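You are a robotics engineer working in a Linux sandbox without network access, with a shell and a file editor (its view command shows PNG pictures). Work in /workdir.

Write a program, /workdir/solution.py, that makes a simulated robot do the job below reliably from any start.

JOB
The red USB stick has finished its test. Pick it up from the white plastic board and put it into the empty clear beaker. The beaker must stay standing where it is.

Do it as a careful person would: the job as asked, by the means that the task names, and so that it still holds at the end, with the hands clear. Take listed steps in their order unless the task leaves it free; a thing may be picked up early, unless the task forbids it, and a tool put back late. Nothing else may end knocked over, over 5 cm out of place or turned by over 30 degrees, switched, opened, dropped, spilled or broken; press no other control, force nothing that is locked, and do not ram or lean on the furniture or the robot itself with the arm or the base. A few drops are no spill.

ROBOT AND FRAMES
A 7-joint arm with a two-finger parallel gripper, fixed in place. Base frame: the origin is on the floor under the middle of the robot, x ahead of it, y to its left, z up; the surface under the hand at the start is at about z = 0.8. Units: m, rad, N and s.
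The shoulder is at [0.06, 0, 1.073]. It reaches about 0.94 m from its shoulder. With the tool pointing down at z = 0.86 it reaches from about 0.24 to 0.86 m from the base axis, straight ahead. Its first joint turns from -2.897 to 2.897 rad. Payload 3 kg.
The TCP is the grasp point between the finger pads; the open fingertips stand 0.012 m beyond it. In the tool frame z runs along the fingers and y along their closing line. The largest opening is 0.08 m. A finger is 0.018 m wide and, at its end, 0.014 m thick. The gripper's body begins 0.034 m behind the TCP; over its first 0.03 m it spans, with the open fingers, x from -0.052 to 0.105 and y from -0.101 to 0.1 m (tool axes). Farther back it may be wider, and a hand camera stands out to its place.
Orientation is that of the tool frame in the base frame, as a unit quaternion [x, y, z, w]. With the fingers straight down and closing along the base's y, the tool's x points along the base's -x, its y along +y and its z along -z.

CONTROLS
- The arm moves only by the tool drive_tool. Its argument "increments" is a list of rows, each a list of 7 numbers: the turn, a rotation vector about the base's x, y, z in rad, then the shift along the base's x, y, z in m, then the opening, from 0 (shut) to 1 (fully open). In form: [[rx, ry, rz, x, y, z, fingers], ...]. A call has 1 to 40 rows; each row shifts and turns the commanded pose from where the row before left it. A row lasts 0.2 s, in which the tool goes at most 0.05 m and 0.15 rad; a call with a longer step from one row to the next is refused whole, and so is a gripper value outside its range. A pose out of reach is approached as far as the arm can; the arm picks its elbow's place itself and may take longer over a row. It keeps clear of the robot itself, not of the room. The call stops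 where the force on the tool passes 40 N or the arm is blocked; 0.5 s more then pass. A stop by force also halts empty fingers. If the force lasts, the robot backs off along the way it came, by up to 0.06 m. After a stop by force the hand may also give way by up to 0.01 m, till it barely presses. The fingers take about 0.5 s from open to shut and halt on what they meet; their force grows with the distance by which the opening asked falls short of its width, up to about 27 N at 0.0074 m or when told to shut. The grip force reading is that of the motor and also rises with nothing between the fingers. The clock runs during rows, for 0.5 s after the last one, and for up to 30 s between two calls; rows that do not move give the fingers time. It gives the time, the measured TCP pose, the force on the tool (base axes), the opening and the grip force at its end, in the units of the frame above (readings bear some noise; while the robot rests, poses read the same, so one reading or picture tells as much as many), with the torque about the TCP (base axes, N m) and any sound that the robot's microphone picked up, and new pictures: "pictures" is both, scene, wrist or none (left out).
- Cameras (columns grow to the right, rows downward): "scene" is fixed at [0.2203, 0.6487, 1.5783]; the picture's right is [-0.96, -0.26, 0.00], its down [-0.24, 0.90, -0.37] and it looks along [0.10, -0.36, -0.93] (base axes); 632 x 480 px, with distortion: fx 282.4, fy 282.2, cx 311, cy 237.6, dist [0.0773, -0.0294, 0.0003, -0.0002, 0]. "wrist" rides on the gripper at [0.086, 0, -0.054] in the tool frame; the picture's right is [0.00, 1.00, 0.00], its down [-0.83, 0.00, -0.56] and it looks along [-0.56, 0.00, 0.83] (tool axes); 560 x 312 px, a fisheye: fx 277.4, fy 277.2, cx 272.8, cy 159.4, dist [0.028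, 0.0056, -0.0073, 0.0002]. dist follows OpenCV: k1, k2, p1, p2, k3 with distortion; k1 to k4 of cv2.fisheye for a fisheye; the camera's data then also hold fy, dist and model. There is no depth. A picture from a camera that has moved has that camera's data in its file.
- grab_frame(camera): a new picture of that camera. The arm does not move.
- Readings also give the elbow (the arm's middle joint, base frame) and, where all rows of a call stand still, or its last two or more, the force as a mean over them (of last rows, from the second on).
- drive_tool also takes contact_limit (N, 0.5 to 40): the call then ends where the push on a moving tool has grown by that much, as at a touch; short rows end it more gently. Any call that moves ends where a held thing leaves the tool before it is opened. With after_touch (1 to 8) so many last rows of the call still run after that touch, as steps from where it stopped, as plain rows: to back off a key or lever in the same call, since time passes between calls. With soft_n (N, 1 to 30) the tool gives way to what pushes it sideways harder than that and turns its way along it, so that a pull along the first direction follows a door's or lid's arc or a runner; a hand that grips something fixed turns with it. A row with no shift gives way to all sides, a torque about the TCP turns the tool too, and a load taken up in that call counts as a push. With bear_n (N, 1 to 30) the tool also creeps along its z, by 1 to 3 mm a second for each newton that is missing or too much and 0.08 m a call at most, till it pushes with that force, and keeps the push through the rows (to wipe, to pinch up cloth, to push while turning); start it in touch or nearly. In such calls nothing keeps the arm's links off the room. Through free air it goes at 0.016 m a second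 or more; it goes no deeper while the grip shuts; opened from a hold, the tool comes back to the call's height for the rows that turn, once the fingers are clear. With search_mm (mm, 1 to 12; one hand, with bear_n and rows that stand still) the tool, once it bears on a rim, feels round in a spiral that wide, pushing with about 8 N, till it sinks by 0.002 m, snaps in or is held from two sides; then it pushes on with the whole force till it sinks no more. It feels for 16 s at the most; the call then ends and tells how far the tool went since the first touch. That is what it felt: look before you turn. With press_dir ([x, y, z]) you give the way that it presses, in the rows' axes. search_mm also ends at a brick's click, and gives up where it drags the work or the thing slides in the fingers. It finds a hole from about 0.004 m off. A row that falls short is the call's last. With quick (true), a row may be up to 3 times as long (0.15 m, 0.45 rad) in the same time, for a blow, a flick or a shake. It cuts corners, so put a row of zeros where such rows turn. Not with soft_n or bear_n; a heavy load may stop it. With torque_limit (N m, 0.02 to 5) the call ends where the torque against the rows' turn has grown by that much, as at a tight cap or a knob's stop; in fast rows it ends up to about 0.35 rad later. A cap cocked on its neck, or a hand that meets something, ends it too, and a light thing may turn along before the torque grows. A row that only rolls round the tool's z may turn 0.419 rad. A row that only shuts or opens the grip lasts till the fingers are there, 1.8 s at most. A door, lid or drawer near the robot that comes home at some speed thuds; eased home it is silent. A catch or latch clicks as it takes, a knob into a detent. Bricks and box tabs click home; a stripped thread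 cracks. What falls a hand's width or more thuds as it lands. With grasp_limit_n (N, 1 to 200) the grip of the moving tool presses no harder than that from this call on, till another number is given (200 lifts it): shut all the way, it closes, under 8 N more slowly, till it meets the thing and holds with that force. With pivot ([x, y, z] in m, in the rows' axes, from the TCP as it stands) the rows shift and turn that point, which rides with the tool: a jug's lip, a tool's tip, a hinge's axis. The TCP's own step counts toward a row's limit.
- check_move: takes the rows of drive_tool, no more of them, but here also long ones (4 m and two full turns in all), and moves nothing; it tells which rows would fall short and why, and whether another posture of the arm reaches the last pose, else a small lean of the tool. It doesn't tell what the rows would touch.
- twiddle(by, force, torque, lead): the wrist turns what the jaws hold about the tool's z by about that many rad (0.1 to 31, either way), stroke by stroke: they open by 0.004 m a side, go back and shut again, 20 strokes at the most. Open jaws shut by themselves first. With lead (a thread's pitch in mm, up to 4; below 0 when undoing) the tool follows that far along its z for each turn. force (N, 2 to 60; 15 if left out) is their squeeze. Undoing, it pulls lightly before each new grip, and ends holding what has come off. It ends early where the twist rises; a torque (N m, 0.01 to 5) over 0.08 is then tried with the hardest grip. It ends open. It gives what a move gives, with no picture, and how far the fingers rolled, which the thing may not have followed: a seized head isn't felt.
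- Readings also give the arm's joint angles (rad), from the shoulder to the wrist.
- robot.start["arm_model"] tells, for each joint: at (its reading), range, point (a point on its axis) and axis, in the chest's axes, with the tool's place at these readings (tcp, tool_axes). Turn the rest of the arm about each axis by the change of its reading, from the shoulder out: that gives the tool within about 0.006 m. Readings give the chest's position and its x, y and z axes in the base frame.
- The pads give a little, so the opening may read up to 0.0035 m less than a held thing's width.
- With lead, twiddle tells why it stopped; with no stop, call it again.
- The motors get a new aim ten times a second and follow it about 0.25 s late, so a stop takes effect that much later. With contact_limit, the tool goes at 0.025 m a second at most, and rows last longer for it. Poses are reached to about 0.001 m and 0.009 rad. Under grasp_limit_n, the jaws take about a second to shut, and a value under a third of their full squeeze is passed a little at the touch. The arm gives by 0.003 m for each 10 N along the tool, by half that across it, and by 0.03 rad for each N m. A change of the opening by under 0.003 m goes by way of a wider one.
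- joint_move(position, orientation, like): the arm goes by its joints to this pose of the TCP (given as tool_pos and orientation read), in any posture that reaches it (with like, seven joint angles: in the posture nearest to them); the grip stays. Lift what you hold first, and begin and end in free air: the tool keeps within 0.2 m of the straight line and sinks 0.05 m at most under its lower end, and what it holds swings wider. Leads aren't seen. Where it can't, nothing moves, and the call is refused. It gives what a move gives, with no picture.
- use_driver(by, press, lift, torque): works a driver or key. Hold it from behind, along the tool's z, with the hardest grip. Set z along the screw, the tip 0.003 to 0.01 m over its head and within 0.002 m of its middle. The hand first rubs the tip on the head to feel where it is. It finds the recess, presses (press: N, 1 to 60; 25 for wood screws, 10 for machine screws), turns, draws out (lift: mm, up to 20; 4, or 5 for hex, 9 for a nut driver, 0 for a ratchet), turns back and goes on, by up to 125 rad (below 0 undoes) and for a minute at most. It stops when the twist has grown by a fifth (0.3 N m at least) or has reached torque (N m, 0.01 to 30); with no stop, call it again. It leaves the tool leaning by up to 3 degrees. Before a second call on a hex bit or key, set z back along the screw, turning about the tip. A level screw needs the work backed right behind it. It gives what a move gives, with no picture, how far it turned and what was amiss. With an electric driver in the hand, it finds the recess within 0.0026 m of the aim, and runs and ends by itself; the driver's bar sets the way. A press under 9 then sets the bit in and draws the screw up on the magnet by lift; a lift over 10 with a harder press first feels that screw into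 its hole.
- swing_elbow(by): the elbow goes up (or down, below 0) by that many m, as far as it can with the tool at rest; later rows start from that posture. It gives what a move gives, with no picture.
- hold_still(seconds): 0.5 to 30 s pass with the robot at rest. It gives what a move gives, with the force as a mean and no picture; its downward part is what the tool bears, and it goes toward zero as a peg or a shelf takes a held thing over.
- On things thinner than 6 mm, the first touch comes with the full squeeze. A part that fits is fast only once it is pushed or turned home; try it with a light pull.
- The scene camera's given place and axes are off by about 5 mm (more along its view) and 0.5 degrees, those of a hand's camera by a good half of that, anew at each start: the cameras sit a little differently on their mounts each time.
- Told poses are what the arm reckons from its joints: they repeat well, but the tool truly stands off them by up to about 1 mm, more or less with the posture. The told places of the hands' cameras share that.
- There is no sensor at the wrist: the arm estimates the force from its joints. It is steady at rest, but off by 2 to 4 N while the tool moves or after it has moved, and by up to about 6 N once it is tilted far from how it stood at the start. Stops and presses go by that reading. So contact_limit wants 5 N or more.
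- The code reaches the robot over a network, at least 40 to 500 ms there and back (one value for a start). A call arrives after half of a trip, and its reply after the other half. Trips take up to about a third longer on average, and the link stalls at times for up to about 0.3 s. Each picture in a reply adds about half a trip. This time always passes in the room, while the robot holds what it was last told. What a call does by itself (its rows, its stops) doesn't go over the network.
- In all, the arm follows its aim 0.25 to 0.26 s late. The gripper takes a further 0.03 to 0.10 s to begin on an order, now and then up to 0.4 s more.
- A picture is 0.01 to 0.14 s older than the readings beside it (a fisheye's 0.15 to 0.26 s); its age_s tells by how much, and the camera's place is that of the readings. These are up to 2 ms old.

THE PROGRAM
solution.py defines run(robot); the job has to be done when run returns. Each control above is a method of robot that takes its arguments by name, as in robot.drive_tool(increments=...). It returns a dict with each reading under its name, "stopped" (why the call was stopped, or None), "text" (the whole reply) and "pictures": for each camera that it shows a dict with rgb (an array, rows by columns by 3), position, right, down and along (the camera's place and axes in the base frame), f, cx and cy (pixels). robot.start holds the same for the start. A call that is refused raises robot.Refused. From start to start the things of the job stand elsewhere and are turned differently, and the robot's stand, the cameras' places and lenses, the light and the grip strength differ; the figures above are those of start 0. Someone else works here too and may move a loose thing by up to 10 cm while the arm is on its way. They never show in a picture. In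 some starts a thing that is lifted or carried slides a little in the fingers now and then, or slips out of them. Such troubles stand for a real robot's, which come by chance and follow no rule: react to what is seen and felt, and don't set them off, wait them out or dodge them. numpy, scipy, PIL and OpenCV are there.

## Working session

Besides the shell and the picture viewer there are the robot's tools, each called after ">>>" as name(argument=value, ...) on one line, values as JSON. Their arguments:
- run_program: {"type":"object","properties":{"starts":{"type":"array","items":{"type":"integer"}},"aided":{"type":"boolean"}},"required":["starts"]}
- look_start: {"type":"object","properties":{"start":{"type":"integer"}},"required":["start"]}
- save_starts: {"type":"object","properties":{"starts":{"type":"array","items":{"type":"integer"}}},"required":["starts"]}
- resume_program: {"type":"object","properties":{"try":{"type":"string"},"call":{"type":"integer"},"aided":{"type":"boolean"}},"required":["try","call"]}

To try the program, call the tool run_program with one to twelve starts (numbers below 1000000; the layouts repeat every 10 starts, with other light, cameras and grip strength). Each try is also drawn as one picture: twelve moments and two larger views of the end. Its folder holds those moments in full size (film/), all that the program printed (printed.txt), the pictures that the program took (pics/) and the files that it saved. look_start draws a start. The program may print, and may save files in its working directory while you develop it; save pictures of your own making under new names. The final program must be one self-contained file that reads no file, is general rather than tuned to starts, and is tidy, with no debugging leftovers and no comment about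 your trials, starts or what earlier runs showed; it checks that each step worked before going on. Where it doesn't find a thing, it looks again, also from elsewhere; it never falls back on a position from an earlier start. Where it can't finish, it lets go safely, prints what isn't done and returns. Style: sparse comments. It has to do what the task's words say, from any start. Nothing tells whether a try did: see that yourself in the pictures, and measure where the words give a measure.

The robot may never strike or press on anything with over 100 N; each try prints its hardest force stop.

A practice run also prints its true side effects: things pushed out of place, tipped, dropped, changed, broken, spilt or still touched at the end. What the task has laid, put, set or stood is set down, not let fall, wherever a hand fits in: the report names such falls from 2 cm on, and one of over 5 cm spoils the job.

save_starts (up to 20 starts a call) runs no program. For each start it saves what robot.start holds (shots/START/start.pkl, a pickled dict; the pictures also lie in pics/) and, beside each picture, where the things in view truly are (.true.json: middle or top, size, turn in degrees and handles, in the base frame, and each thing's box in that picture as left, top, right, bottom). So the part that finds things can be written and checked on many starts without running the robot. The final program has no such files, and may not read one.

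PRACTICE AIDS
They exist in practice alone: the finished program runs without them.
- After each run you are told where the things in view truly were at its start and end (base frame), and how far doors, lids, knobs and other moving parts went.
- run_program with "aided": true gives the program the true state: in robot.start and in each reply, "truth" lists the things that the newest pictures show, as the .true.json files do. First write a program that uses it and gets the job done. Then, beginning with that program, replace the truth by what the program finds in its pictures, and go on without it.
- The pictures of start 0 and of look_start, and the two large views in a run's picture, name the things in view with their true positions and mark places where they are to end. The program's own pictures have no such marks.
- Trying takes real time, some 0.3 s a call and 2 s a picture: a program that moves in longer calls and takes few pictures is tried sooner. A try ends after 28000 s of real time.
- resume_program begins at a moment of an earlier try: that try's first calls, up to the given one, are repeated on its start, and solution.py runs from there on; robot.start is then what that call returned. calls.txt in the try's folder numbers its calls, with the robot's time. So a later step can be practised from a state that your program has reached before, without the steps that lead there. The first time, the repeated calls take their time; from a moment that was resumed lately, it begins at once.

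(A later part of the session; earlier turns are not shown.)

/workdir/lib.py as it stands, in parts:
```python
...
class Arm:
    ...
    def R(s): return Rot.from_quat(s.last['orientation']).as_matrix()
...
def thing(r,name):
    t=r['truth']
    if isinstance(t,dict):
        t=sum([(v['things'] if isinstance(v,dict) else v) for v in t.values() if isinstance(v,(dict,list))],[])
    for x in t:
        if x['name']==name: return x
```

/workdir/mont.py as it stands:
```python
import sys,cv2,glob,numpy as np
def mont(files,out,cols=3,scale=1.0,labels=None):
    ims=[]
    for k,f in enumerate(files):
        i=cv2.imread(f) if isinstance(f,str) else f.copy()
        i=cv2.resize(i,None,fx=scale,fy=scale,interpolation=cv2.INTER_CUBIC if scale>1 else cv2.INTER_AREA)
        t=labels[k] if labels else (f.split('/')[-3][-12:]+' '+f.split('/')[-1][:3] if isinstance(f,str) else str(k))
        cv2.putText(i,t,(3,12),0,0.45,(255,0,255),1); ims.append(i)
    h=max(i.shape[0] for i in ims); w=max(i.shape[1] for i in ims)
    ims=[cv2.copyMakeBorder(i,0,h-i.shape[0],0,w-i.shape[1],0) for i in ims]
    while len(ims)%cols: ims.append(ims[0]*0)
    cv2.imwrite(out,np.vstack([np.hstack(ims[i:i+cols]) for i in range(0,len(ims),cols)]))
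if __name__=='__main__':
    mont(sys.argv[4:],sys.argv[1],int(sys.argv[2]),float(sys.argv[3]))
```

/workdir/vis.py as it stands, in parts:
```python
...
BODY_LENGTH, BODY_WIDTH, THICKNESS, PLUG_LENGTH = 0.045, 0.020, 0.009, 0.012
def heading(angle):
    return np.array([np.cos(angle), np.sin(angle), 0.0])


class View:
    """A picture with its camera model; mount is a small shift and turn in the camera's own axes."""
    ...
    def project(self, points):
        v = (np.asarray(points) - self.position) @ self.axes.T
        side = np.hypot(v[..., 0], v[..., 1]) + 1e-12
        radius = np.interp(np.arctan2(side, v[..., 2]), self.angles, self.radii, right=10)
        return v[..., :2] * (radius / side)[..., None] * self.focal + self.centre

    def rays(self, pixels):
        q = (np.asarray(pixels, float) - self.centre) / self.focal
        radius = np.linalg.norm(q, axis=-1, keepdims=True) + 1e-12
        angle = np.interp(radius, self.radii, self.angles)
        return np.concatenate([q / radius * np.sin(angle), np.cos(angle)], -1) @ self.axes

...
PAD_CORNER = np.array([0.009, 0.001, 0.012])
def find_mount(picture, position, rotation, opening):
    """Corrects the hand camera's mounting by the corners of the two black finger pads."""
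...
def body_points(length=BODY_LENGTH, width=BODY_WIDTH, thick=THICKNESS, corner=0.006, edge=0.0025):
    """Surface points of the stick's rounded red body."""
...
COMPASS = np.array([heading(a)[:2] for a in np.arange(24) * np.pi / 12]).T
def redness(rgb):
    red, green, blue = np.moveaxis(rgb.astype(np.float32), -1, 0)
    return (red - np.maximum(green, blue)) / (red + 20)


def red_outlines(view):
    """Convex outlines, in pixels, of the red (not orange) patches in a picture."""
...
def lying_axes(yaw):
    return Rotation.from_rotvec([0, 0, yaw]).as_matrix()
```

```bash
cd /workdir; cat > t6.py <<'EOF'
import pickle,glob
from vis import *
for f in sorted(glob.glob('runs/007*/log.pkl'))[1:]:
    L=pickle.load(open(f,'rb'))
    for r in L[1:]:
        p=np.array(r['tool_pos']); R=Rotation.from_quat(r['orientation']).as_matrix(); w=r['grip_width']; pic=r['pictures']['wrist']
        m,q,cost=find_mount(pic,p,R,w); v=View(pic)
        px=[View(pic,m).project(p+R@((PAD_CORNER+[0,w/2,0])*[1,s,1])).round(1) for s in(-1,1)]
        print(w,(R.T@(v.position-p)*1000).round(1),(R.T@v.axes[2]).round(4),px,pic['age_s'])
EOF
python3 t6.py
```

```text
0.08 [ 86.9   1.1 -54.8] [-5.629e-01 -4.000e-04  8.266e-01] [array([167.4, 226.3]), array([368.6, 224.5])] 0.185
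0.048 [ 87.2   0.  -54.6] [-5.634e-01  2.000e-04  8.262e-01] [array([206.6, 228.5]), array([330.8, 228.2])] 0.197
0.04 [ 86.6   1.1 -54.4] [-0.5633 -0.002   0.8263] [array([216.4, 228.6]), array([320.9, 228.5])] 0.2
0.032 [ 85.5   0.6 -54.8] [-0.5607 -0.0011  0.8281] [array([227.2, 229. ]), array([310.3, 228.9])] 0.183
0.048 [ 85.5  -0.2 -54.5] [-5.627e-01  5.000e-04  8.267e-01] [array([206.8, 228.6]), array([330.4, 228.8])] 0.176
0.048 [ 86.5  -0.8 -54.8] [-5.624e-01 -4.000e-04  8.268e-01] [array([206.6, 228.4]), array([330.3, 228.4])] 0.177
0.08 [ 86.3  -0.8 -55.2] [-0.5615  0.      0.8275] [array([167. , 226.8]), array([369. , 226.8])] 0.184
0.048 [ 85.5   0.3 -55.3] [-5.616e-01 -5.000e-04  8.274e-01] [array([206.8, 228.4]), array([330.6, 228.3])] 0.176
0.048 [ 85.8   1.  -54.5] [-5.628e-01  4.000e-04  8.267e-01] [array([206.9, 228.6]), array([330.8, 228.5])] 0.18
```

```bash
cd /workdir; cat > t5.py <<'EOF'
import pickle,glob
import vis
from vis import *
from lib import thing
CP=np.array([0.086,0,-0.0547]); a=np.arctan2(0.5625,0.8268); CA=np.array([[0,1,0],[-np.cos(a),0,-np.sin(a)],[-np.sin(a),0,np.cos(a)]])
def rigid(r):
    p=np.array(r['tool_pos']); R=Rotation.from_quat(r['orientation']).as_matrix(); A=CA@R.T
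    return {**r['pictures']['wrist'],'position':p+R@CP,'right':A[0],'down':A[1],'along':A[2]}
def told(r): return r['pictures']['wrist']
if __name__=='__main__':
  for f in sorted(glob.glob('runs/007*/log.pkl')):
   for P in (told,rigid):
    L=pickle.load(open(f,'rb')); st=thing(L[0],'usb stick'); yaw=np.radians(st['yaw']); c=np.array(st['centre'])+0.006*heading(yaw)
    obs=[]
    for r in L[1:]:
        v=View(P(r)); o=min(red_outlines(v),key=lambda o:np.linalg.norm(o.mean(0)-v.project(c)))
        obs.append((r,(o@COMPASS).max(0)))
    def res(x):
        B=body_points(x[10],x[11],0.009,x[12],x[13])@lying_axes(x[9]).T+x[6:9]
        return np.concatenate([(View(P(r),x[:6]).project(B)@COMPASS).max(0)-e for r,e in obs]+[x[:6]/0.005*0.5])
    F=least_squares(res,np.r_[np.zeros(6),c,yaw,0.045,0.02,0.006,0.0025],x_scale=np.r_[[0.001]*9,0.01,[0.001]*4],loss='soft_l1'); x=F.x
    print(f[-10:-8],P.__name__,'mount',(x[:6]*1000).round(1),'pos',((x[6:9]-c)*1000).round(1),'shape',(x[10:14]*1000).round(1),'rms',F.fun[:-6].reshape(-1,24).std(1).round(1))
    r=obs[4][0]
    p=np.array(r['tool_pos']); R=Rotation.from_quat(r['orientation']).as_matrix(); w=r['grip_width']; pic=P(r)
    m,q,cost=find_mount(pic,p,R,w)
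    out=[]
    for side in (-1,1):
        corner=(PAD_CORNER+[0,w/2,0])*[1,side,1]
        px=View(pic,m).project(p+R@corner); v=View(pic,x[:6]); d=R.T@v.rays(px); o=R.T@(v.position-p); Q=o+d*(0.009-o[0])/d[0]
        out+=[abs(Q[1])-w/2,Q[2]]
    print('   ',w,round(q,2),round(cost,1),(np.array(out)*1000).round(1))
EOF
python3 t5.py
```

```text
47 told mount [-3.  -0.7  1.8 10.3  0.2 -3.1] pos [-0.2 -0.6 -0. ] shape [43.6 19.3  5.7  3.2] rms [1.3 2.2 0.6 0.6 0.6 0.6 2.2 0.5 0.6]
    0.048 0.94 2.6 [-1.8  9.7 -0.9  9.7]
47 rigid mount [-2.5 -1.7  1.9 12.   1.8 -2.3] pos [-0.3  0.1 -0.7] shape [43.7 19.3  5.6  3.1] rms [1.4 2.3 0.6 0.6 0.5 0.6 2.2 0.5 0.6]
    0.048 0.94 2.3 [-1.1 10.9 -1.1 11. ]
52 told mount [ 0.8  2.6 -1.5  1.3 -7.2  0. ] pos [-0.5  0.   0.4] shape [43.8 19.6  5.5  2.9] rms [0.4 0.6 0.5 0.5 0.5 0.5 0.8 0.5 0.6]
    0.048 0.94 2.6 [-1.5  8.6 -1.9  8.5]
52 rigid mount [ 1.1  2.8 -0.9 -1.3 -6.3 -0.8] pos [0.3 0.2 0.4] shape [43.7 19.6  5.5  2.9] rms [0.4 0.6 0.5 0.6 0.5 0.5 0.8 0.5 0.6]
    0.048 0.94 2.4 [-1.7  9.2 -1.6  9.1]
```

```bash
cd /workdir; sed -i 's/PAD_CORNER = .*/PAD_CORNER = np.array([0.009, -0.0012, 0.0098])/' vis.py; cat > t7.py <<'EOF'
import pickle,glob
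from vis import *
from lib import thing
from mont import mont
ims=[]
for f,idx in (('007_start47',(1,2,3,7,6)),('007_start52',(1,7)),('004_start23',(9,10,11)),('005_start33',(5,6,-3,-1))):
    L=pickle.load(open(f'runs/{f}/log.pkl','rb'))
    for i in idx:
        r=L[i]; c=np.array(thing(r,'usb stick')['centre'])
        v=View(r['pictures']['wrist']); o=min(red_outlines(v),key=lambda o:np.linalg.norm(o.mean(0)-v.project(c)))
        u=(o.max(0)+o.min(0))/2; h=max(np.ptp(o,axis=0))*0.85; k=100/h
        im=cv2.warpAffine(v.rgb[...,::-1],np.array([[k,0,100-k*u[0]],[0,k,100-k*u[1]]]),(200,200),flags=cv2.INTER_CUBIC)
        cv2.polylines(im,[np.rint((o-u)*k+100).astype(np.int32)],True,(0,255,0),1); ims.append(im)
mont(ims,'v/a.png',7)
EOF
python3 t7.py
```

```text
(no output)
```

View /workdir/v/a.png

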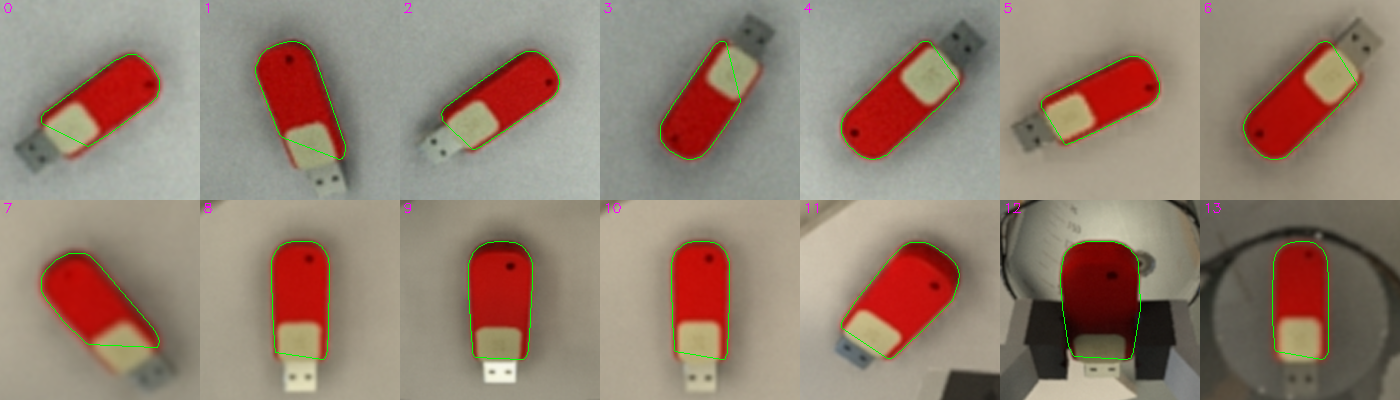

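```bash
cd /workdir; ls; cat vis.py
```

```text
__pycache__
devhead.py
lib.py
mont.py
pics
runs
shots
solution.py
start0
t1.py
t2.py
t3.py
t4.py
t5.py
t6.py
t7.py
v
vis.py
import cv2
import numpy as np
from scipy.optimize import least_squares
from scipy.spatial.transform import Rotation

TABLE_Z = 0.80
BEAKER_HEIGHT, RIM_RADIUS = 0.094, 0.0345
BODY_LENGTH, BODY_WIDTH, THICKNESS, PLUG_LENGTH = 0.045, 0.020, 0.009, 0.012


def heading(angle):
    return np.array([np.cos(angle), np.sin(angle), 0.0])


class View:
    """A picture with its camera model; mount is a small shift and turn in the camera's own axes."""

    def __init__(self, picture, mount=np.zeros(6)):
        self.picture = picture
        self.rgb = np.ascontiguousarray(picture["rgb"], np.uint8)
        axes = np.array([picture[k] for k in ("right", "down", "along")], float)
        self.position = np.array(picture["position"], float) + mount[:3] @ axes
        self.axes = Rotation.from_rotvec(mount[3:]).as_matrix() @ axes
        self.focal = np.array([picture["f"], picture.get("fy", picture["f"])], float)
        self.centre = np.array([picture["cx"], picture["cy"]], float)
        k = picture.get("dist", np.zeros(4))
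        if picture.get("model") == "fisheye":
            t = self.angles = np.linspace(0, 1.3, 1500)
            self.radii = t * (1 + k[0] * t**2 + k[1] * t**4 + k[2] * t**6 + k[3] * t**8)
        else:
            self.angles = np.linspace(0, 1.05, 1500)
            t = np.tan(self.angles)
            self.radii = t * (1 + k[0] * t**2 + k[1] * t**4)

    def project(self, points):
        v = (np.asarray(points) - self.position) @ self.axes.T
        side = np.hypot(v[..., 0], v[..., 1]) + 1e-12
        radius = np.interp(np.arctan2(side, v[..., 2]), self.angles, self.radii, right=10)
        return v[..., :2] * (radius / side)[..., None] * self.focal + self.centre

    def rays(self, pixels):
        q = (np.asarray(pixels, float) - self.centre) / self.focal
        radius = np.linalg.norm(q, axis=-1, keepdims=True) + 1e-12
        angle = np.interp(radius, self.radii, self.angles)
        return np.concatenate([q / radius * np.sin(angle), np.cos(angle)], -1) @ self.axes

    def on_level(self, pixels, z):
        rays = self.rays(pixels)
        return self.position + rays * (z - self.position[2]) / np.minimum(rays[..., 2:], -0.02)

    def sample(self, image, points):
        """The image's values at a 2D array of base-frame points; NaN outside the picture."""
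        pixels = self.project(points).astype(np.float32)
        return cv2.remap(image, pixels, None, cv2.INTER_LINEAR, borderValue=(np.nan,) * 4)

    def log_grey(self):
        return np.log(cv2.GaussianBlur(self.rgb.astype(np.float32).mean(2), (0, 0), 0.6) + 12)


def find_rims(view, middle, span, z=TABLE_Z + BEAKER_HEIGHT):
    """Thin dark rings of the beaker's size at level z, as (score, centre), best first."""
    cell, count = 0.0015, 48
    pad = int(RIM_RADIUS / cell) + 6
    steps = np.arange(-int(span / cell) - pad, int(span / cell) + pad + 1) * cell
    x, y = np.meshgrid(middle[0] + steps, middle[1] + steps, indexing="ij")
    grid = np.dstack([x, y, np.full_like(x, z)])
    plan = view.sample(view.log_grey(), grid)
    size = len(steps) - 2 * pad
    score = np.zeros((size, size), np.float32)
    for angle in np.arange(count) * 2 * np.pi / count:
        def ring(offset):
            i, j = pad + np.rint(heading(angle)[:2] * (RIM_RADIUS / cell + offset)).astype(int)
            return plan[i:i + size, j:j + size]
        dip = np.minimum(ring(-3), ring(3)) - np.minimum(ring(-0.5), ring(0.5))
        score += np.nan_to_num(np.clip(dip / 0.12, -0.5, 1)) / count
    found = []
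    for _ in range(3):
        i, j = np.unravel_index(score.argmax(), score.shape)
        found.append((float(score[i, j]), grid[i + pad, j + pad]))
        score[max(i - 20, 0):i + 20, max(j - 20, 0):j + 20] = -1
    return found


def trace_rim(view, centre, radius=RIM_RADIUS, band=0.004):
    """Pixels on the middle of the dark line near the expected rim."""
    cell, gap = 0.00025, 12
    offsets = np.arange(-round(band / cell) - gap, round(band / cell) + gap + 1) * cell
    spokes = np.array([heading(a) for a in np.arange(120) * np.pi / 60])
    points = centre + spokes[:, None] * (radius + offsets)[None, :, None]
    profile = cv2.GaussianBlur(view.sample(view.log_grey(), points), (13, 1), 2.0)
    dip = np.minimum(profile[:, :-2 * gap], profile[:, 2 * gap:]) - profile[:, gap:-gap]
    dip = np.nan_to_num(dip)
    pixels = []
    for spoke, row in zip(spokes, dip):
        best = row.argmax()
        if row[best] > 0.06 and 0 < best < len(row) - 1:
            weight = np.clip(row - row[best] / 2, 0, None) * (abs(np.arange(len(row)) - best) < 8)
            pixels.append(view.project(centre + spoke * (radius + weight @ offsets[gap:-gap] / weight.sum())))
    return np.array(pixels).reshape(-1, 2)


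def rim_misses(view, pixels, centre, radius):
    return np.linalg.norm(view.on_level(pixels, centre[2])[:, :2] - centre[:2], axis=1) - radius


def fit_rim(views, traces, centre):
    """Rim centre, radius and the least share of the ring seen; one view keeps the given height."""
    def unpack(x):
        return np.array([x[0], x[1], x[2] if len(views) > 1 else centre[2]]), x[3]

    def misses(x):
        return [rim_misses(v, t, *unpack(x)) for v, t in zip(views, traces)]

    x = least_squares(lambda x: np.concatenate(misses(x)), np.r_[centre, RIM_RADIUS],
                      loss="cauchy", f_scale=0.0006, x_scale=0.001).x
    return *unpack(x), min(np.sum(abs(m) < 0.0012) for m in misses(x)) / 120


PAD_CORNER = np.array([0.009, -0.0012, 0.0098])

def find_mount(picture, position, rotation, opening):
    """Corrects the hand camera's mounting by the corners of the two black finger pads."""
    view = View(picture)
    grey = view.rgb.astype(np.float32).mean(2)
    cell = 0.0001
    steps = np.arange(-130, 131) * cell
    outward, back = np.meshgrid(steps, steps)
    pattern = np.ones((65, 75), np.float32)
    pattern[25:, 25:] = 0
    corners, pixels, match = [], [], 1.0
    for side in (-1, 1):
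        corner = (PAD_CORNER + [0, opening / 2, 0]) * [1, side, 1]
        patch = position + (corner + np.dstack([0 * back, side * outward, -back])) @ rotation.T
        _, score, _, (j, i) = cv2.minMaxLoc(cv2.matchTemplate(view.sample(grey, patch), pattern, cv2.TM_CCOEFF_NORMED))
        corners.append(position + rotation @ corner)
        pixels.append(view.project(patch[i + 25, j + 25]))
        match = min(match, score)
    spread = np.array([0.003, 0.003, 0.005, 0.005, 0.005, 0.005])
    fit = least_squares(lambda m: np.r_[(View(picture, m).project(corners) - pixels).ravel() / 0.4, m / spread],
                        np.zeros(6), x_scale=0.001)
    return fit.x, match, fit.cost


def body_points(length=BODY_LENGTH, width=BODY_WIDTH, thick=THICKNESS, corner=0.006, edge=0.0025):
    """Surface points of the stick's rounded red body."""
    points = []
    for turn in np.radians(np.arange(5, 360, 10)):
        out = heading(turn)
        for slope in np.radians([-80, -50, -20, 20, 50, 80]):
            core = np.sign(out + [0, 0, slope]) * [length / 2 - corner, width / 2 - corner, thick / 2 - edge]
            points.append(core + out * (corner - edge + edge * np.cos(slope)) + [0, 0, edge * np.sin(slope)])
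    return np.array(points)


BODY = body_points()
COMPASS = np.array([heading(a)[:2] for a in np.arange(24) * np.pi / 12]).T


def redness(rgb):
    red, green, blue = np.moveaxis(rgb.astype(np.float32), -1, 0)
    return (red - np.maximum(green, blue)) / (red + 20)


def red_outlines(view):
    """Convex outlines, in pixels, of the red (not orange) patches in a picture."""
    red = redness(view.rgb)
    count, labels, boxes, _ = cv2.connectedComponentsWithStats((red > 0.3).astype(np.uint8))
    outlines = []
    for label in np.flatnonzero(boxes[1:, 4] >= 10) + 1:
        left, top, width, height = boxes[label, :4]
        left, top = max(left - 2, 0), max(top - 2, 0)
        window = np.s_[top:top + height + 4, left:left + width + 4]
        own = labels[window] == label
        level = np.percentile(red[window][own], 80)
        r, g, b = np.median(view.rgb[window][own & (red[window] >= level)], axis=0)
        if level < 0.5 or g - b > 0.15 * (r - b):
            continue
        near = cv2.dilate(own.astype(np.uint8), np.ones((3, 3), np.uint8))
        fine = cv2.resize(red[window] * near, None, fx=4, fy=4) > level / 2
        hull = cv2.convexHull(cv2.findNonZero(fine.astype(np.uint8)))[:, 0]
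        outlines.append((hull + 0.5) / 4 - 0.5 + [left, top])
    return outlines


def fit_body(view, outline, centre, axes, spread, body=BODY):
    """Shifts and turns the body (spread: how freely, in its own axes) till its outline is the seen one."""
    extent = (outline @ COMPASS).max(0)

    def pose(x):
        return centre + axes @ (x[:3] * spread[:3]), axes @ Rotation.from_rotvec(x[3:] * spread[3:]).as_matrix()

    def misses(x):
        middle, turned = pose(x)
        return np.r_[(view.project(middle + body @ turned.T) @ COMPASS).max(0) - extent, x]

    fit = least_squares(misses, np.zeros(6), max_nfev=25)
    return *pose(fit.x), np.sqrt(np.mean(fit.fun[:24] ** 2))


def lying_axes(yaw):
    return Rotation.from_rotvec([0, 0, yaw]).as_matrix()
```

```bash
cd /workdir; cat lib.py; echo -------; cat solution.py; echo -------; cat devhead.py; echo ------; cat t5.py; echo -----; cat t7.py; echo ----; cat t4.py; cat mont.py
```

```text
import numpy as np, pickle
from scipy.spatial.transform import Rotation as Rot

def frame(yaw, tilt=0.0):
    d=np.array([np.cos(yaw),np.sin(yaw),0]); up=np.array([0,0,1.])
    z=np.sin(tilt)*d-np.cos(tilt)*up; x=np.cos(tilt)*d+np.sin(tilt)*up
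    return np.column_stack([x,np.cross(z,x),z])

class Arm:
    def __init__(s,robot):
        s.r=robot; s.last=robot.start; s.grip=1.0; s.log=[]
    @property
    def p(s): return np.array(s.last['tool_pos'],float)
    @property
    def R(s): return Rot.from_quat(s.last['orientation']).as_matrix()
    def rows(s,p,R,step=0.04,turn=0.13):
        dp=np.asarray(p)-s.p; w=Rot.from_matrix(R@s.R.T).as_rotvec()
        n=max(1,int(np.ceil(max(np.linalg.norm(dp)/step,np.linalg.norm(w)/turn))))
        return [[*(w/n),*(dp/n),s.grip]]*n
    def drive(s,rows,**k):
        rows=[[float(x) for x in r] for r in rows]
        for i in range(0,len(rows),40):
            s.last=s.r.drive_tool(increments=rows[i:i+40],**k)
            if s.last['stopped']: print('stopped',s.last['stopped']); break
        return s.last
    def move(s,p,R=None,step=0.04,**k):
        return s.drive(s.rows(p,s.R if R is None else R,step),**k)
    def fingers(s,w,**k):
        s.grip=w/0.08
        return s.drive([[0,0,0,0,0,0,s.grip]],**k)
    def look(s,cam='wrist'):
        r=s.r.grab_frame(camera=cam)
        s.log.append({k:v for k,v in r.items()})
        return r
    def save(s,name='log.pkl'): pickle.dump(s.log,open(name,'wb'))
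def thing(r,name):
    t=r['truth']
    if isinstance(t,dict):
        t=sum([(v['things'] if isinstance(v,dict) else v) for v in t.values() if isinstance(v,(dict,list))],[])
    for x in t:
        if x['name']==name: return x
-------
import sys; sys.path.insert(0,'/workdir')
from lib import *
def az(p): return np.arctan2(p[1],p[0]-0.06)
def fk(start,q):
    m=start['arm_model']; p=np.array(m['tcp']); R=Rot.from_quat(start['orientation'])
    for i in range(6,-1,-1):
        T=Rot.from_rotvec(np.array(m['axis'][i])*(q[i]-m['at'][i])); p=m['point'][i]+T.apply(p-m['point'][i]); R=T*R
    return p+start['chest position'],R.as_quat()
def run(robot):
    S=robot.start
    def jm(q):
        p,o=fk(S,q)
        try:
            r=robot.joint_move(position=p.tolist(),orientation=o.tolist(),like=[float(x) for x in q]); print('ok',r['t'],np.round(r['joint angles'],1),np.round(r['tool_pos'],2),r['stopped']); return True
        except robot.Refused as e: print('refused',np.round(p,2),e); return False
    t=1.3
    home=[t,-0.1,0,2.0,0,1.2,0]
    if jm(home): return
    q=np.array(S['joint angles']); a=az(S['tool_pos'])+0.4
    q[0]+=0.4; jm(q)
    jm([a,-0.5,0,0.95,0,1.3,0])
    jm([t,-0.5,0,0.95,0,1.3,0])
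    jm([t,-0.8,0,2.1,0,1.5,0])
    jm(home)
-------
import sys; sys.path.insert(0,'/workdir')
from lib import *
def az(p): return np.arctan2(p[1],p[0]-0.06)
class A(Arm):
    def __init__(s,r):
        super().__init__(r); s.yaw=np.pi; s.tilt=0
    def go(s,p,yaw=None,tilt=0,**k):
        yaw=s.yaw if yaw is None else yaw
        p=np.array(p,float); p0=s.p; R0=s.R
        n=max(1,int(np.ceil(max(np.linalg.norm(p-p0)/0.04,np.hypot(yaw-s.yaw,tilt-s.tilt)/0.12))))
        rows=[]
        for i in range(1,n+1):
            R=frame(s.yaw+(yaw-s.yaw)*i/n,s.tilt+(tilt-s.tilt)*i/n)
            rows.append([*Rot.from_matrix(R@R0.T).as_rotvec(),*((p-p0)/n),s.grip]); R0=R
        s.yaw,s.tilt=yaw,tilt
        r=s.drive(rows,**k)
        e=np.linalg.norm(s.p-p); w=Rot.from_matrix(s.R@frame(yaw,tilt).T).magnitude()
        if e>0.003 or w>0.02: print('go',p.round(3),round(yaw-az(p),2),tilt,'err %.4f %.3f'%(e,w),r['joint angles'],r['contact_force'])
        return r
    def look(s,tag,cam='wrist'):
        r=s.drive([[0,0,0,0,0,0,s.grip]]*2,pictures=cam); r['tag']=tag; s.log.append(r); return r
------
import pickle,glob
import vis
from vis import *
from lib import thing
CP=np.array([0.086,0,-0.0547]); a=np.arctan2(0.5625,0.8268); CA=np.array([[0,1,0],[-np.cos(a),0,-np.sin(a)],[-np.sin(a),0,np.cos(a)]])
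def rigid(r):
    p=np.array(r['tool_pos']); R=Rotation.from_quat(r['orientation']).as_matrix(); A=CA@R.T
    return {**r['pictures']['wrist'],'position':p+R@CP,'right':A[0],'down':A[1],'along':A[2]}
def told(r): return r['pictures']['wrist']
if __name__=='__main__':
  for f in sorted(glob.glob('runs/007*/log.pkl')):
   for P in (told,rigid):
    L=pickle.load(open(f,'rb')); st=thing(L[0],'usb stick'); yaw=np.radians(st['yaw']); c=np.array(st['centre'])+0.006*heading(yaw)
    obs=[]
    for r in L[1:]:
        v=View(P(r)); o=min(red_outlines(v),key=lambda o:np.linalg.norm(o.mean(0)-v.project(c)))
        obs.append((r,(o@COMPASS).max(0)))
    def res(x):
        B=body_points(x[10],x[11],0.009,x[12],x[13])@lying_axes(x[9]).T+x[6:9]
        return np.concatenate([(View(P(r),x[:6]).project(B)@COMPASS).max(0)-e for r,e in obs]+[x[:6]/0.005*0.5])
    F=least_squares(res,np.r_[np.zeros(6),c,yaw,0.045,0.02,0.006,0.0025],x_scale=np.r_[[0.001]*9,0.01,[0.001]*4],loss='soft_l1'); x=F.x
    print(f[-10:-8],P.__name__,'mount',(x[:6]*1000).round(1),'pos',((x[6:9]-c)*1000).round(1),'shape',(x[10:14]*1000).round(1),'rms',F.fun[:-6].reshape(-1,24).std(1).round(1))
    r=obs[4][0]
    p=np.array(r['tool_pos']); R=Rotation.from_quat(r['orientation']).as_matrix(); w=r['grip_width']; pic=P(r)
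    m,q,cost=find_mount(pic,p,R,w)
    out=[]
    for side in (-1,1):
        corner=(PAD_CORNER+[0,w/2,0])*[1,side,1]
        px=View(pic,m).project(p+R@corner); v=View(pic,x[:6]); d=R.T@v.rays(px); o=R.T@(v.position-p); Q=o+d*(0.009-o[0])/d[0]
        out+=[abs(Q[1])-w/2,Q[2]]
    print('   ',w,round(q,2),round(cost,1),(np.array(out)*1000).round(1))
-----
import pickle,glob
from vis import *
from lib import thing
from mont import mont
ims=[]
for f,idx in (('007_start47',(1,2,3,7,6)),('007_start52',(1,7)),('004_start23',(9,10,11)),('005_start33',(5,6,-3,-1))):
    L=pickle.load(open(f'runs/{f}/log.pkl','rb'))
    for i in idx:
        r=L[i]; c=np.array(thing(r,'usb stick')['centre'])
        v=View(r['pictures']['wrist']); o=min(red_outlines(v),key=lambda o:np.linalg.norm(o.mean(0)-v.project(c)))
        u=(o.max(0)+o.min(0))/2; h=max(np.ptp(o,axis=0))*0.85; k=100/h
        im=cv2.warpAffine(v.rgb[...,::-1],np.array([[k,0,100-k*u[0]],[0,k,100-k*u[1]]]),(200,200),flags=cv2.INTER_CUBIC)
        cv2.polylines(im,[np.rint((o-u)*k+100).astype(np.int32)],True,(0,255,0),1); ims.append(im)
mont(ims,'v/a.png',7)
----
import pickle,glob
from vis import *
from lib import thing
for f in sorted(glob.glob('runs/00[45]*/log.pkl')):
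    L=pickle.load(open(f,'rb')); bk=thing(L[0],'lab beaker'); b=np.array(bk['centre'])+0.002*heading(np.radians(bk['yaw']))
    ms=[]
    for r in L:
        if r['tag'] in('stick',) :
            m,q,c=find_mount(r['pictures']['wrist'],np.array(r['tool_pos']),Rotation.from_quat(r['orientation']).as_matrix(),r['grip_width'])
            ms.append((q,m,c,r['grip_width'],r['tool_pos'][2]))
    print(f[-10:-8],' | '.join('%.2f %s %.0f'%(q,(m[:3]*1000).round(1),c) for q,m,c,w,z in ms))
    m=max(ms,key=lambda x:x[0])[1]
    rims=[r['pictures']['wrist'] for r in L if r['tag']=='rim']
    if len(rims)==6: rims=rims[1:5]
    out=[]
    for sel in ([0,2],[1,3]):
        V=[View(rims[i],m) for i in sel]; cs=[find_rims(v,b,0.03)[0][1] for v in V]
        T=[trace_rim(v,c) for v,c in zip(V,cs)]
        c,r,q=fit_rim(V,T,np.mean(cs,0))
        out.append('%s r %.1f %.2f'%(((c-[b[0],b[1],0.895])*1000).round(1),r*1000,q))
    print('       ',out)
import sys,cv2,glob,numpy as np
def mont(files,out,cols=3,scale=1.0,labels=None):
    ims=[]
    for k,f in enumerate(files):
        i=cv2.imread(f) if isinstance(f,str) else f.copy()
        i=cv2.resize(i,None,fx=scale,fy=scale,interpolation=cv2.INTER_CUBIC if scale>1 else cv2.INTER_AREA)
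        t=labels[k] if labels else (f.split('/')[-3][-12:]+' '+f.split('/')[-1][:3] if isinstance(f,str) else str(k))
        cv2.putText(i,t,(3,12),0,0.45,(255,0,255),1); ims.append(i)
    h=max(i.shape[0] for i in ims); w=max(i.shape[1] for i in ims)
    ims=[cv2.copyMakeBorder(i,0,h-i.shape[0],0,w-i.shape[1],0) for i in ims]
    while len(ims)%cols: ims.append(ims[0]*0)
    cv2.imwrite(out,np.vstack([np.hstack(ims[i:i+cols]) for i in range(0,len(ims),cols)]))
if __name__=='__main__':
    mont(sys.argv[4:],sys.argv[1],int(sys.argv[2]),float(sys.argv[3]))
```

```bash
cd /workdir; python3 t7.py; python3 t4.py; python3 t5.py; ls runs; cat shots/0/pics/*wrist.true.json | head -c 2500
```

```text
20 0.85 [-2.9 -2.7  2.8] 1 | 0.77 [-6.5 -1.8 -9. ] 312 | 0.94 [-3.3 -1.2  5.1] 1
        ['[-1.1 -1.5  0.7] r 34.9 0.50', '[-0.  -1.   1.3] r 34.2 0.78']
21 0.72 [ -2.7  -8.3 -16.4] 42 | 0.65 [ -6.9  -2.1 -29.3] 109 | 0.95 [-1.2  2.  -3.3] 1
        ['[-0.8  0.2 -1.6] r 35.0 0.76', '[ 1.  -0.7 -0.4] r 34.3 0.93']
23 0.93 [ 2.6 -1.1 -5.1] 1 | 0.94 [ 2.4  0.3 -1.4] 1 | 0.94 [ 2.1  0.  -1.7] 0
        ['[ 1.8 -1.   0.7] r 34.1 0.60', '[ 1.2 -3.4  3.5] r 33.1 0.88']
26 0.90 [ 0.6  0.8 -2.7] 0 | 0.92 [-1.5  1.3  0.3] 0 | 0.94 [-1.5  1.3  0.3] 0
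        ['[ 0.4 -0.4 -1.9] r 35.0 0.59', '[ 1.5 -3.8  3.7] r 32.7 0.64']
28 0.77 [ 1.4 -2.4 -2.2] 1 | 0.91 [ 0.  -1.3 -0.7] 0 | 0.95 [-0.  -1.3  0.2] 0
        ['[ 1.8 -1.8  0.3] r 34.3 0.38', '[ 3.9 -2.7  4.5] r 33.2 0.93']
29 0.87 [ 1.9 -1.1 -1.7] 1 | 0.95 [ 2.6 -0.1  1.5] 1 | 0.95 [ 2.4 -0.2  0.6] 1
        ['[ 1.4  0.3 -3.5] r 35.2 0.86', '[ 0.8 -1.7  1. ] r 33.9 0.90']
25 0.77 [ 0.5 -2.2 -3.8] 3 | 0.94 [ 0.9 -2.  -2. ] 0
        ['[-1.   2.1 -2. ] r 34.9 0.15', '[-0.1 -1.4  1.7] r 33.9 0.91']
27 0.81 [-0.  -2.3 -3.3] 271 | 0.94 [-2.1 -3.2  6. ] 2 | 0.94 [-2.2 -3.5  6.1] 2
        ['[-0.1  0.4 -5.3] r 35.6 0.88', '[ 2.  -1.4 -0.6] r 34.3 0.92']
33 0.94 [ 3.4  1.6 -2.6] 1 | 0.94 [ 3.1  1.3 -2.8] 1 | 0.90 [ 2.8  0.8 -3.7] 1
        ['[ 1.3  0.3 -1.4] r 35.1 0.68', '[ 1.4 -2.4  2.4] r 33.5 0.85']
36 0.94 [ 3.7 -0.6  1.8] 1 | 0.94 [ 3.4 -0.3  1.7] 1 | 0.94 [ 3.2 -2.3  0.6] 1
        ['[ 1.4  0.9 -4.7] r 35.7 0.80', '[ 2.6 -2.   0.4] r 34.4 0.79']
38 0.75 [0.1 0.2 0.6] 0 | 0.94 [0.2 0.2 0.3] 0
        ['[ 0.7 -1.9 -2.5] r 35.1 0.72', '[ 2.8 -3.1  3. ] r 33.0 0.72']
39 0.94 [-1.8 -2.6 -6.5] 1 | 0.94 [-2.2 -2.7 -6.3] 2 | 0.94 [-1.6 -2.4 -6.3] 1
        ['[ 0.3 -1.5 -2.7] r 35.1 0.62', '[-1.  -3.3  1.6] r 33.6 0.88']
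47 told mount [-3.  -0.7  1.8 10.3  0.2 -3.1] pos [-0.2 -0.6 -0. ] shape [43.6 19.3  5.7  3.2] rms [1.3 2.2 0.6 0.6 0.6 0.6 2.2 0.5 0.6]
    0.048 0.94 1.0 [-1.8  9.7 -0.9  9.7]
47 rigid mount [-2.5 -1.7  1.9 12.   1.8 -2.3] pos [-0.3  0.1 -0.7] shape [43.7 19.3  5.6  3.1] rms [1.4 2.3 0.6 0.6 0.5 0.6 2.2 0.5 0.6]
    0.048 0.94 0.7 [-1.2 10.9 -1.1 11. ]
52 told mount [ 0.8  2.6 -1.5  1.3 -7.2  0. ] pos [-0.5  0.   0.4] shape [43.8 19.6  5.5  2.9] rms [0.4 0.6 0.5 0.5 0.5 0.5 0.8 0.5 0.6]
    0.048 0.94 0.4 [-1.5  8.6 -1.9  8.5]
52 rigid mount [ 1.1  2.8 -0.9 -1.3 -6.3 -0.8] pos [0.3 0.2 0.4] shape [43.7 19.6  5.5  2.9] rms [0.4 0.6 0.5 0.6 0.5 0.5 0.8 0.5 0.6]
    0.048 0.94 0.5 [-1.7  9.2 -1.6  9.1]
002_start7
004_start20
004_start21
004_start23
004_start26
004_start28
004_start29
005_start22
005_start25
005_start27
005_start33
005_start36
005_start38
005_start39
005_start42
007_start42
007_start44
007_start47
007_start52
008_start11
008_start42
008_start48
008_start58
{"time_s": 0.0, "things": [{"name": "usb stick", "centre": [0.315, 0.751, 0.817], "size": [0.057, 0.02, 0.009], "yaw": 91.0, "tilt": 0, "foot_top_z": [0.813, 0.821], "box": [391, 222, 415, 229]}, {"name": "lab beaker", "centre": [0.045, 0.496, 0.847], "size": [0.075, 0.071, 0.095], "yaw": 15.0, "tilt": 0, "foot_top_z": [0.8, 0.895], "box": [275, 88, 329, 162]}, {"name": "folded cardboard strip", "centre": [-0.164, 0.743, 0.852], "size": [0.102, 0.209, 0.104], "yaw": 48.0, "tilt": 0, "foot_top_z": [0.8, 0.904], "box": [372, -101, 538, 78]}]}
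```

View /workdir/v/a.png

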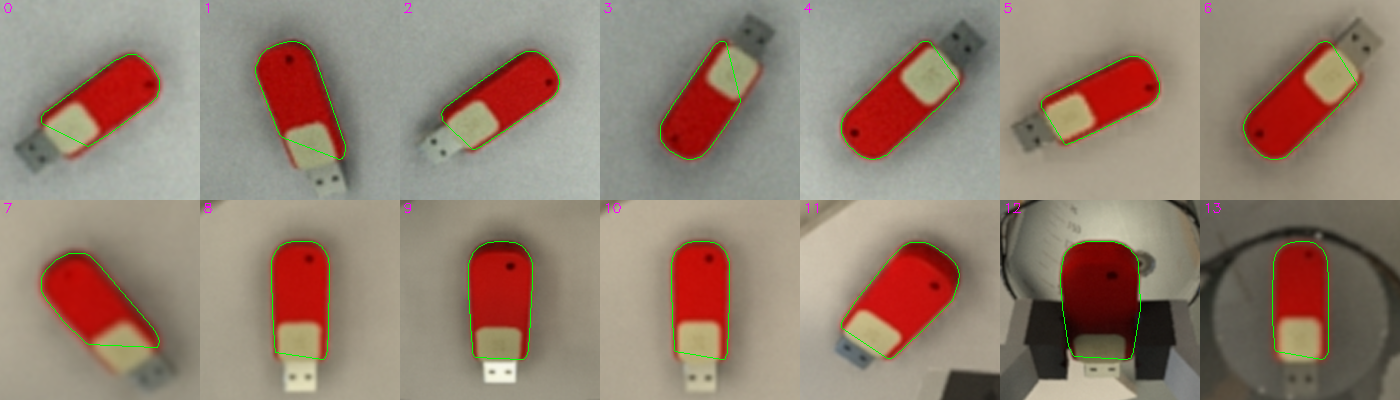

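View /workdir/start0/pics/000_scene.png

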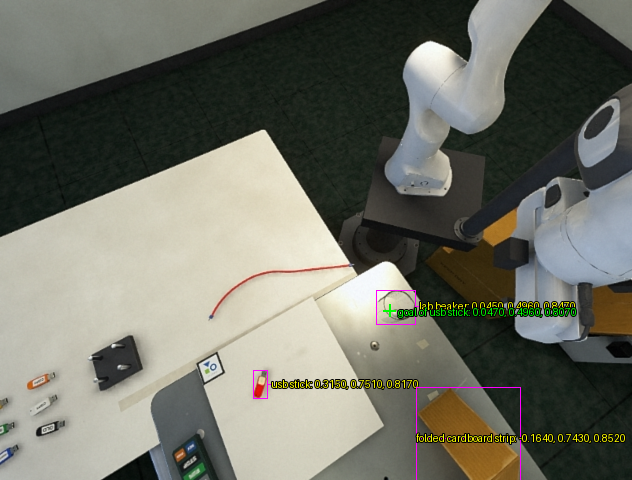

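```bash
cd /workdir; python3 - <<'E'
import re
s=open('vis.py').read()
a=s.index('def red_outlines'); b=s.index('def fit_body')
s=s[:a]+'''def red_outlines(view):
    """Convex outlines, in pixels, of the red (not orange) patches in a picture."""
    red = redness(view.rgb)
    _, labels, boxes, _ = cv2.connectedComponentsWithStats((red > 0.4).astype(np.uint8))
    outlines = []
    for label in np.flatnonzero(boxes[1:, 4] >= 8) + 1:
        left, top, width, height, _ = boxes[label]
        pad = max(width, height) // 2 + 3
        left, top = max(left - pad, 0), max(top - pad, 0)
        window = np.s_[top:top + height + 2 * pad, left:left + width + 2 * pad]
        patch, core = red[window], labels[window] == label
        level, ground = np.percentile(patch[core], 80), np.percentile(patch, 25)
        r, g, b = np.median(view.rgb[window][core & (patch >= level)], axis=0)
        if level < 0.5 or g - b > 0.15 * (r - b):
            continue
        # Half the local peak as the edge keeps the thin strips beside the label.
        edge = np.maximum((cv2.dilate(patch, np.ones((5, 5))) + ground) / 2, ground + 0.15)
        _, parts = cv2.connectedComponents((cv2.resize(patch - edge, None, fx=4, fy=4) > 0).astype(np.uint8))
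        part = np.bincount(parts[2::4, 2::4][core], minlength=2)[1:].argmax() + 1
        points = cv2.findNonZero((parts == part).astype(np.uint8))
        if points is not None:
            outlines.append((cv2.convexHull(points)[:, 0] + 0.5) / 4 - 0.5 + [left, top])
    return outlines


'''+s[b:]
s=s.replace('BODY_LENGTH, BODY_WIDTH, THICKNESS, PLUG_LENGTH = 0.045, 0.020, 0.009, 0.012','BODY_LENGTH, BODY_WIDTH, THICKNESS, PLUG_LENGTH = 0.0445, 0.0195, 0.009, 0.012')
s=s.replace('corner=0.006, edge=0.0025','corner=0.0055, edge=0.003')
open('vis.py','w').write(s)
E
python3 t7.py; python3 t5.py; python3 -c "
import pickle
s=pickle.load(open('shots/0/start.pkl','rb')); print(s['arm_model']); print(s.keys()); print({k:v for k,v in s['pictures']['wrist'].items() if k!='rgb'})"
```

```text
47 told mount [-2.9  1.7  1.8  1.6  1.4 -4.9] pos [ 0.3 -0.5  2. ] shape [44.1 19.9  5.7  3.3] rms [0.4 0.6 0.5 0.5 0.5 0.5 0.5 0.5 0.6]
    0.048 0.94 1.0 [-2.1  7.8 -1.5  7.8]
47 rigid mount [-2.4  0.6  1.9  3.5  3.2 -4. ] pos [0.2 0.2 1.3] shape [44.1 19.9  5.7  3.3] rms [0.4 0.6 0.5 0.5 0.5 0.5 0.5 0.5 0.6]
    0.048 0.94 0.7 [-1.5  9.1 -1.6  9.1]
52 told mount [ 0.8  3.4 -1.2 -1.6 -7.  -0.7] pos [-0.2 -0.   1.4] shape [44.  19.8  5.5  3.2] rms [0.4 0.5 0.5 0.6 0.5 0.5 0.5 0.5 0.6]
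    0.048 0.94 0.4 [-1.6  8.  -2.2  7.8]
52 rigid mount [ 1.   3.6 -0.7 -4.3 -6.2 -1.6] pos [0.6 0.1 1.4] shape [43.9 19.7  5.5  3.1] rms [0.4 0.5 0.5 0.6 0.5 0.5 0.5 0.5 0.6]
    0.048 0.94 0.5 [-1.8  8.6 -1.8  8.5]
{'at': [0.90565, -0.40928, 0.77807, 2.1677, 0.29514, 1.28334, 1.55579], 'range': [[-2.86234, 2.86234], [-1.72788, 1.72788], [-2.86234, 2.86234], [0.10472, 3.03687], [-2.86234, 2.86234], [-0.57596, 3.12414], [-3.64774, 2.07694]], 'point': [[0.06, 0.0, 0.0], [0.06, 0.0, 0.0], [-0.0176, -0.099, 0.2899], [-0.0299, -0.0208, 0.3133], [-0.0478, 0.3702, 0.281], [-0.0478, 0.3702, 0.281], [-0.0465, 0.4585, 0.1742]], 'axis': [[0.0, 0.0, 1.0], [-0.7868, 0.6172, 0.0], [-0.2456, -0.3131, 0.9174], [-0.9579, -0.067, -0.2793], [0.0149, 0.9595, -0.2812], [-0.9999, 0.0155, -0.0002], [0.0003, 0.0023, -1.0]], 'slides': [False, False, False, False, False, False, False], 'tcp': [-0.0464, 0.4587, 0.0742], 'tool_axes': [[-1.0, 0.0004, -0.0003], [0.0004, 1.0, 0.0023], [0.0003, 0.0023, -1.0]]}
dict_keys(['stopped', 'text', 't', 'tool_pos', 'orientation', 'contact_force', 'wrist_torque', 'grip_width', 'finger_force', 'joint angles', 'elbow', 'chest position', 'chest axes', 'pictures', 'arm_model'])
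{'position': array([-0.1318,  0.458 ,  1.202 ]), 'right': array([-2.0e-04,  1.0e+00,  2.9e-03]), 'down': array([ 0.8263, -0.0014,  0.5632]), 'along': array([ 0.5632,  0.0026, -0.8263]), 'f': 277.4, 'cx': 272.8, 'cy': 159.4, 'fy': 277.2, 'dist': array([ 0.028 ,  0.0056, -0.0073,  0.0002]), 'model': 'fisheye', 'age_s': 0.183}
```

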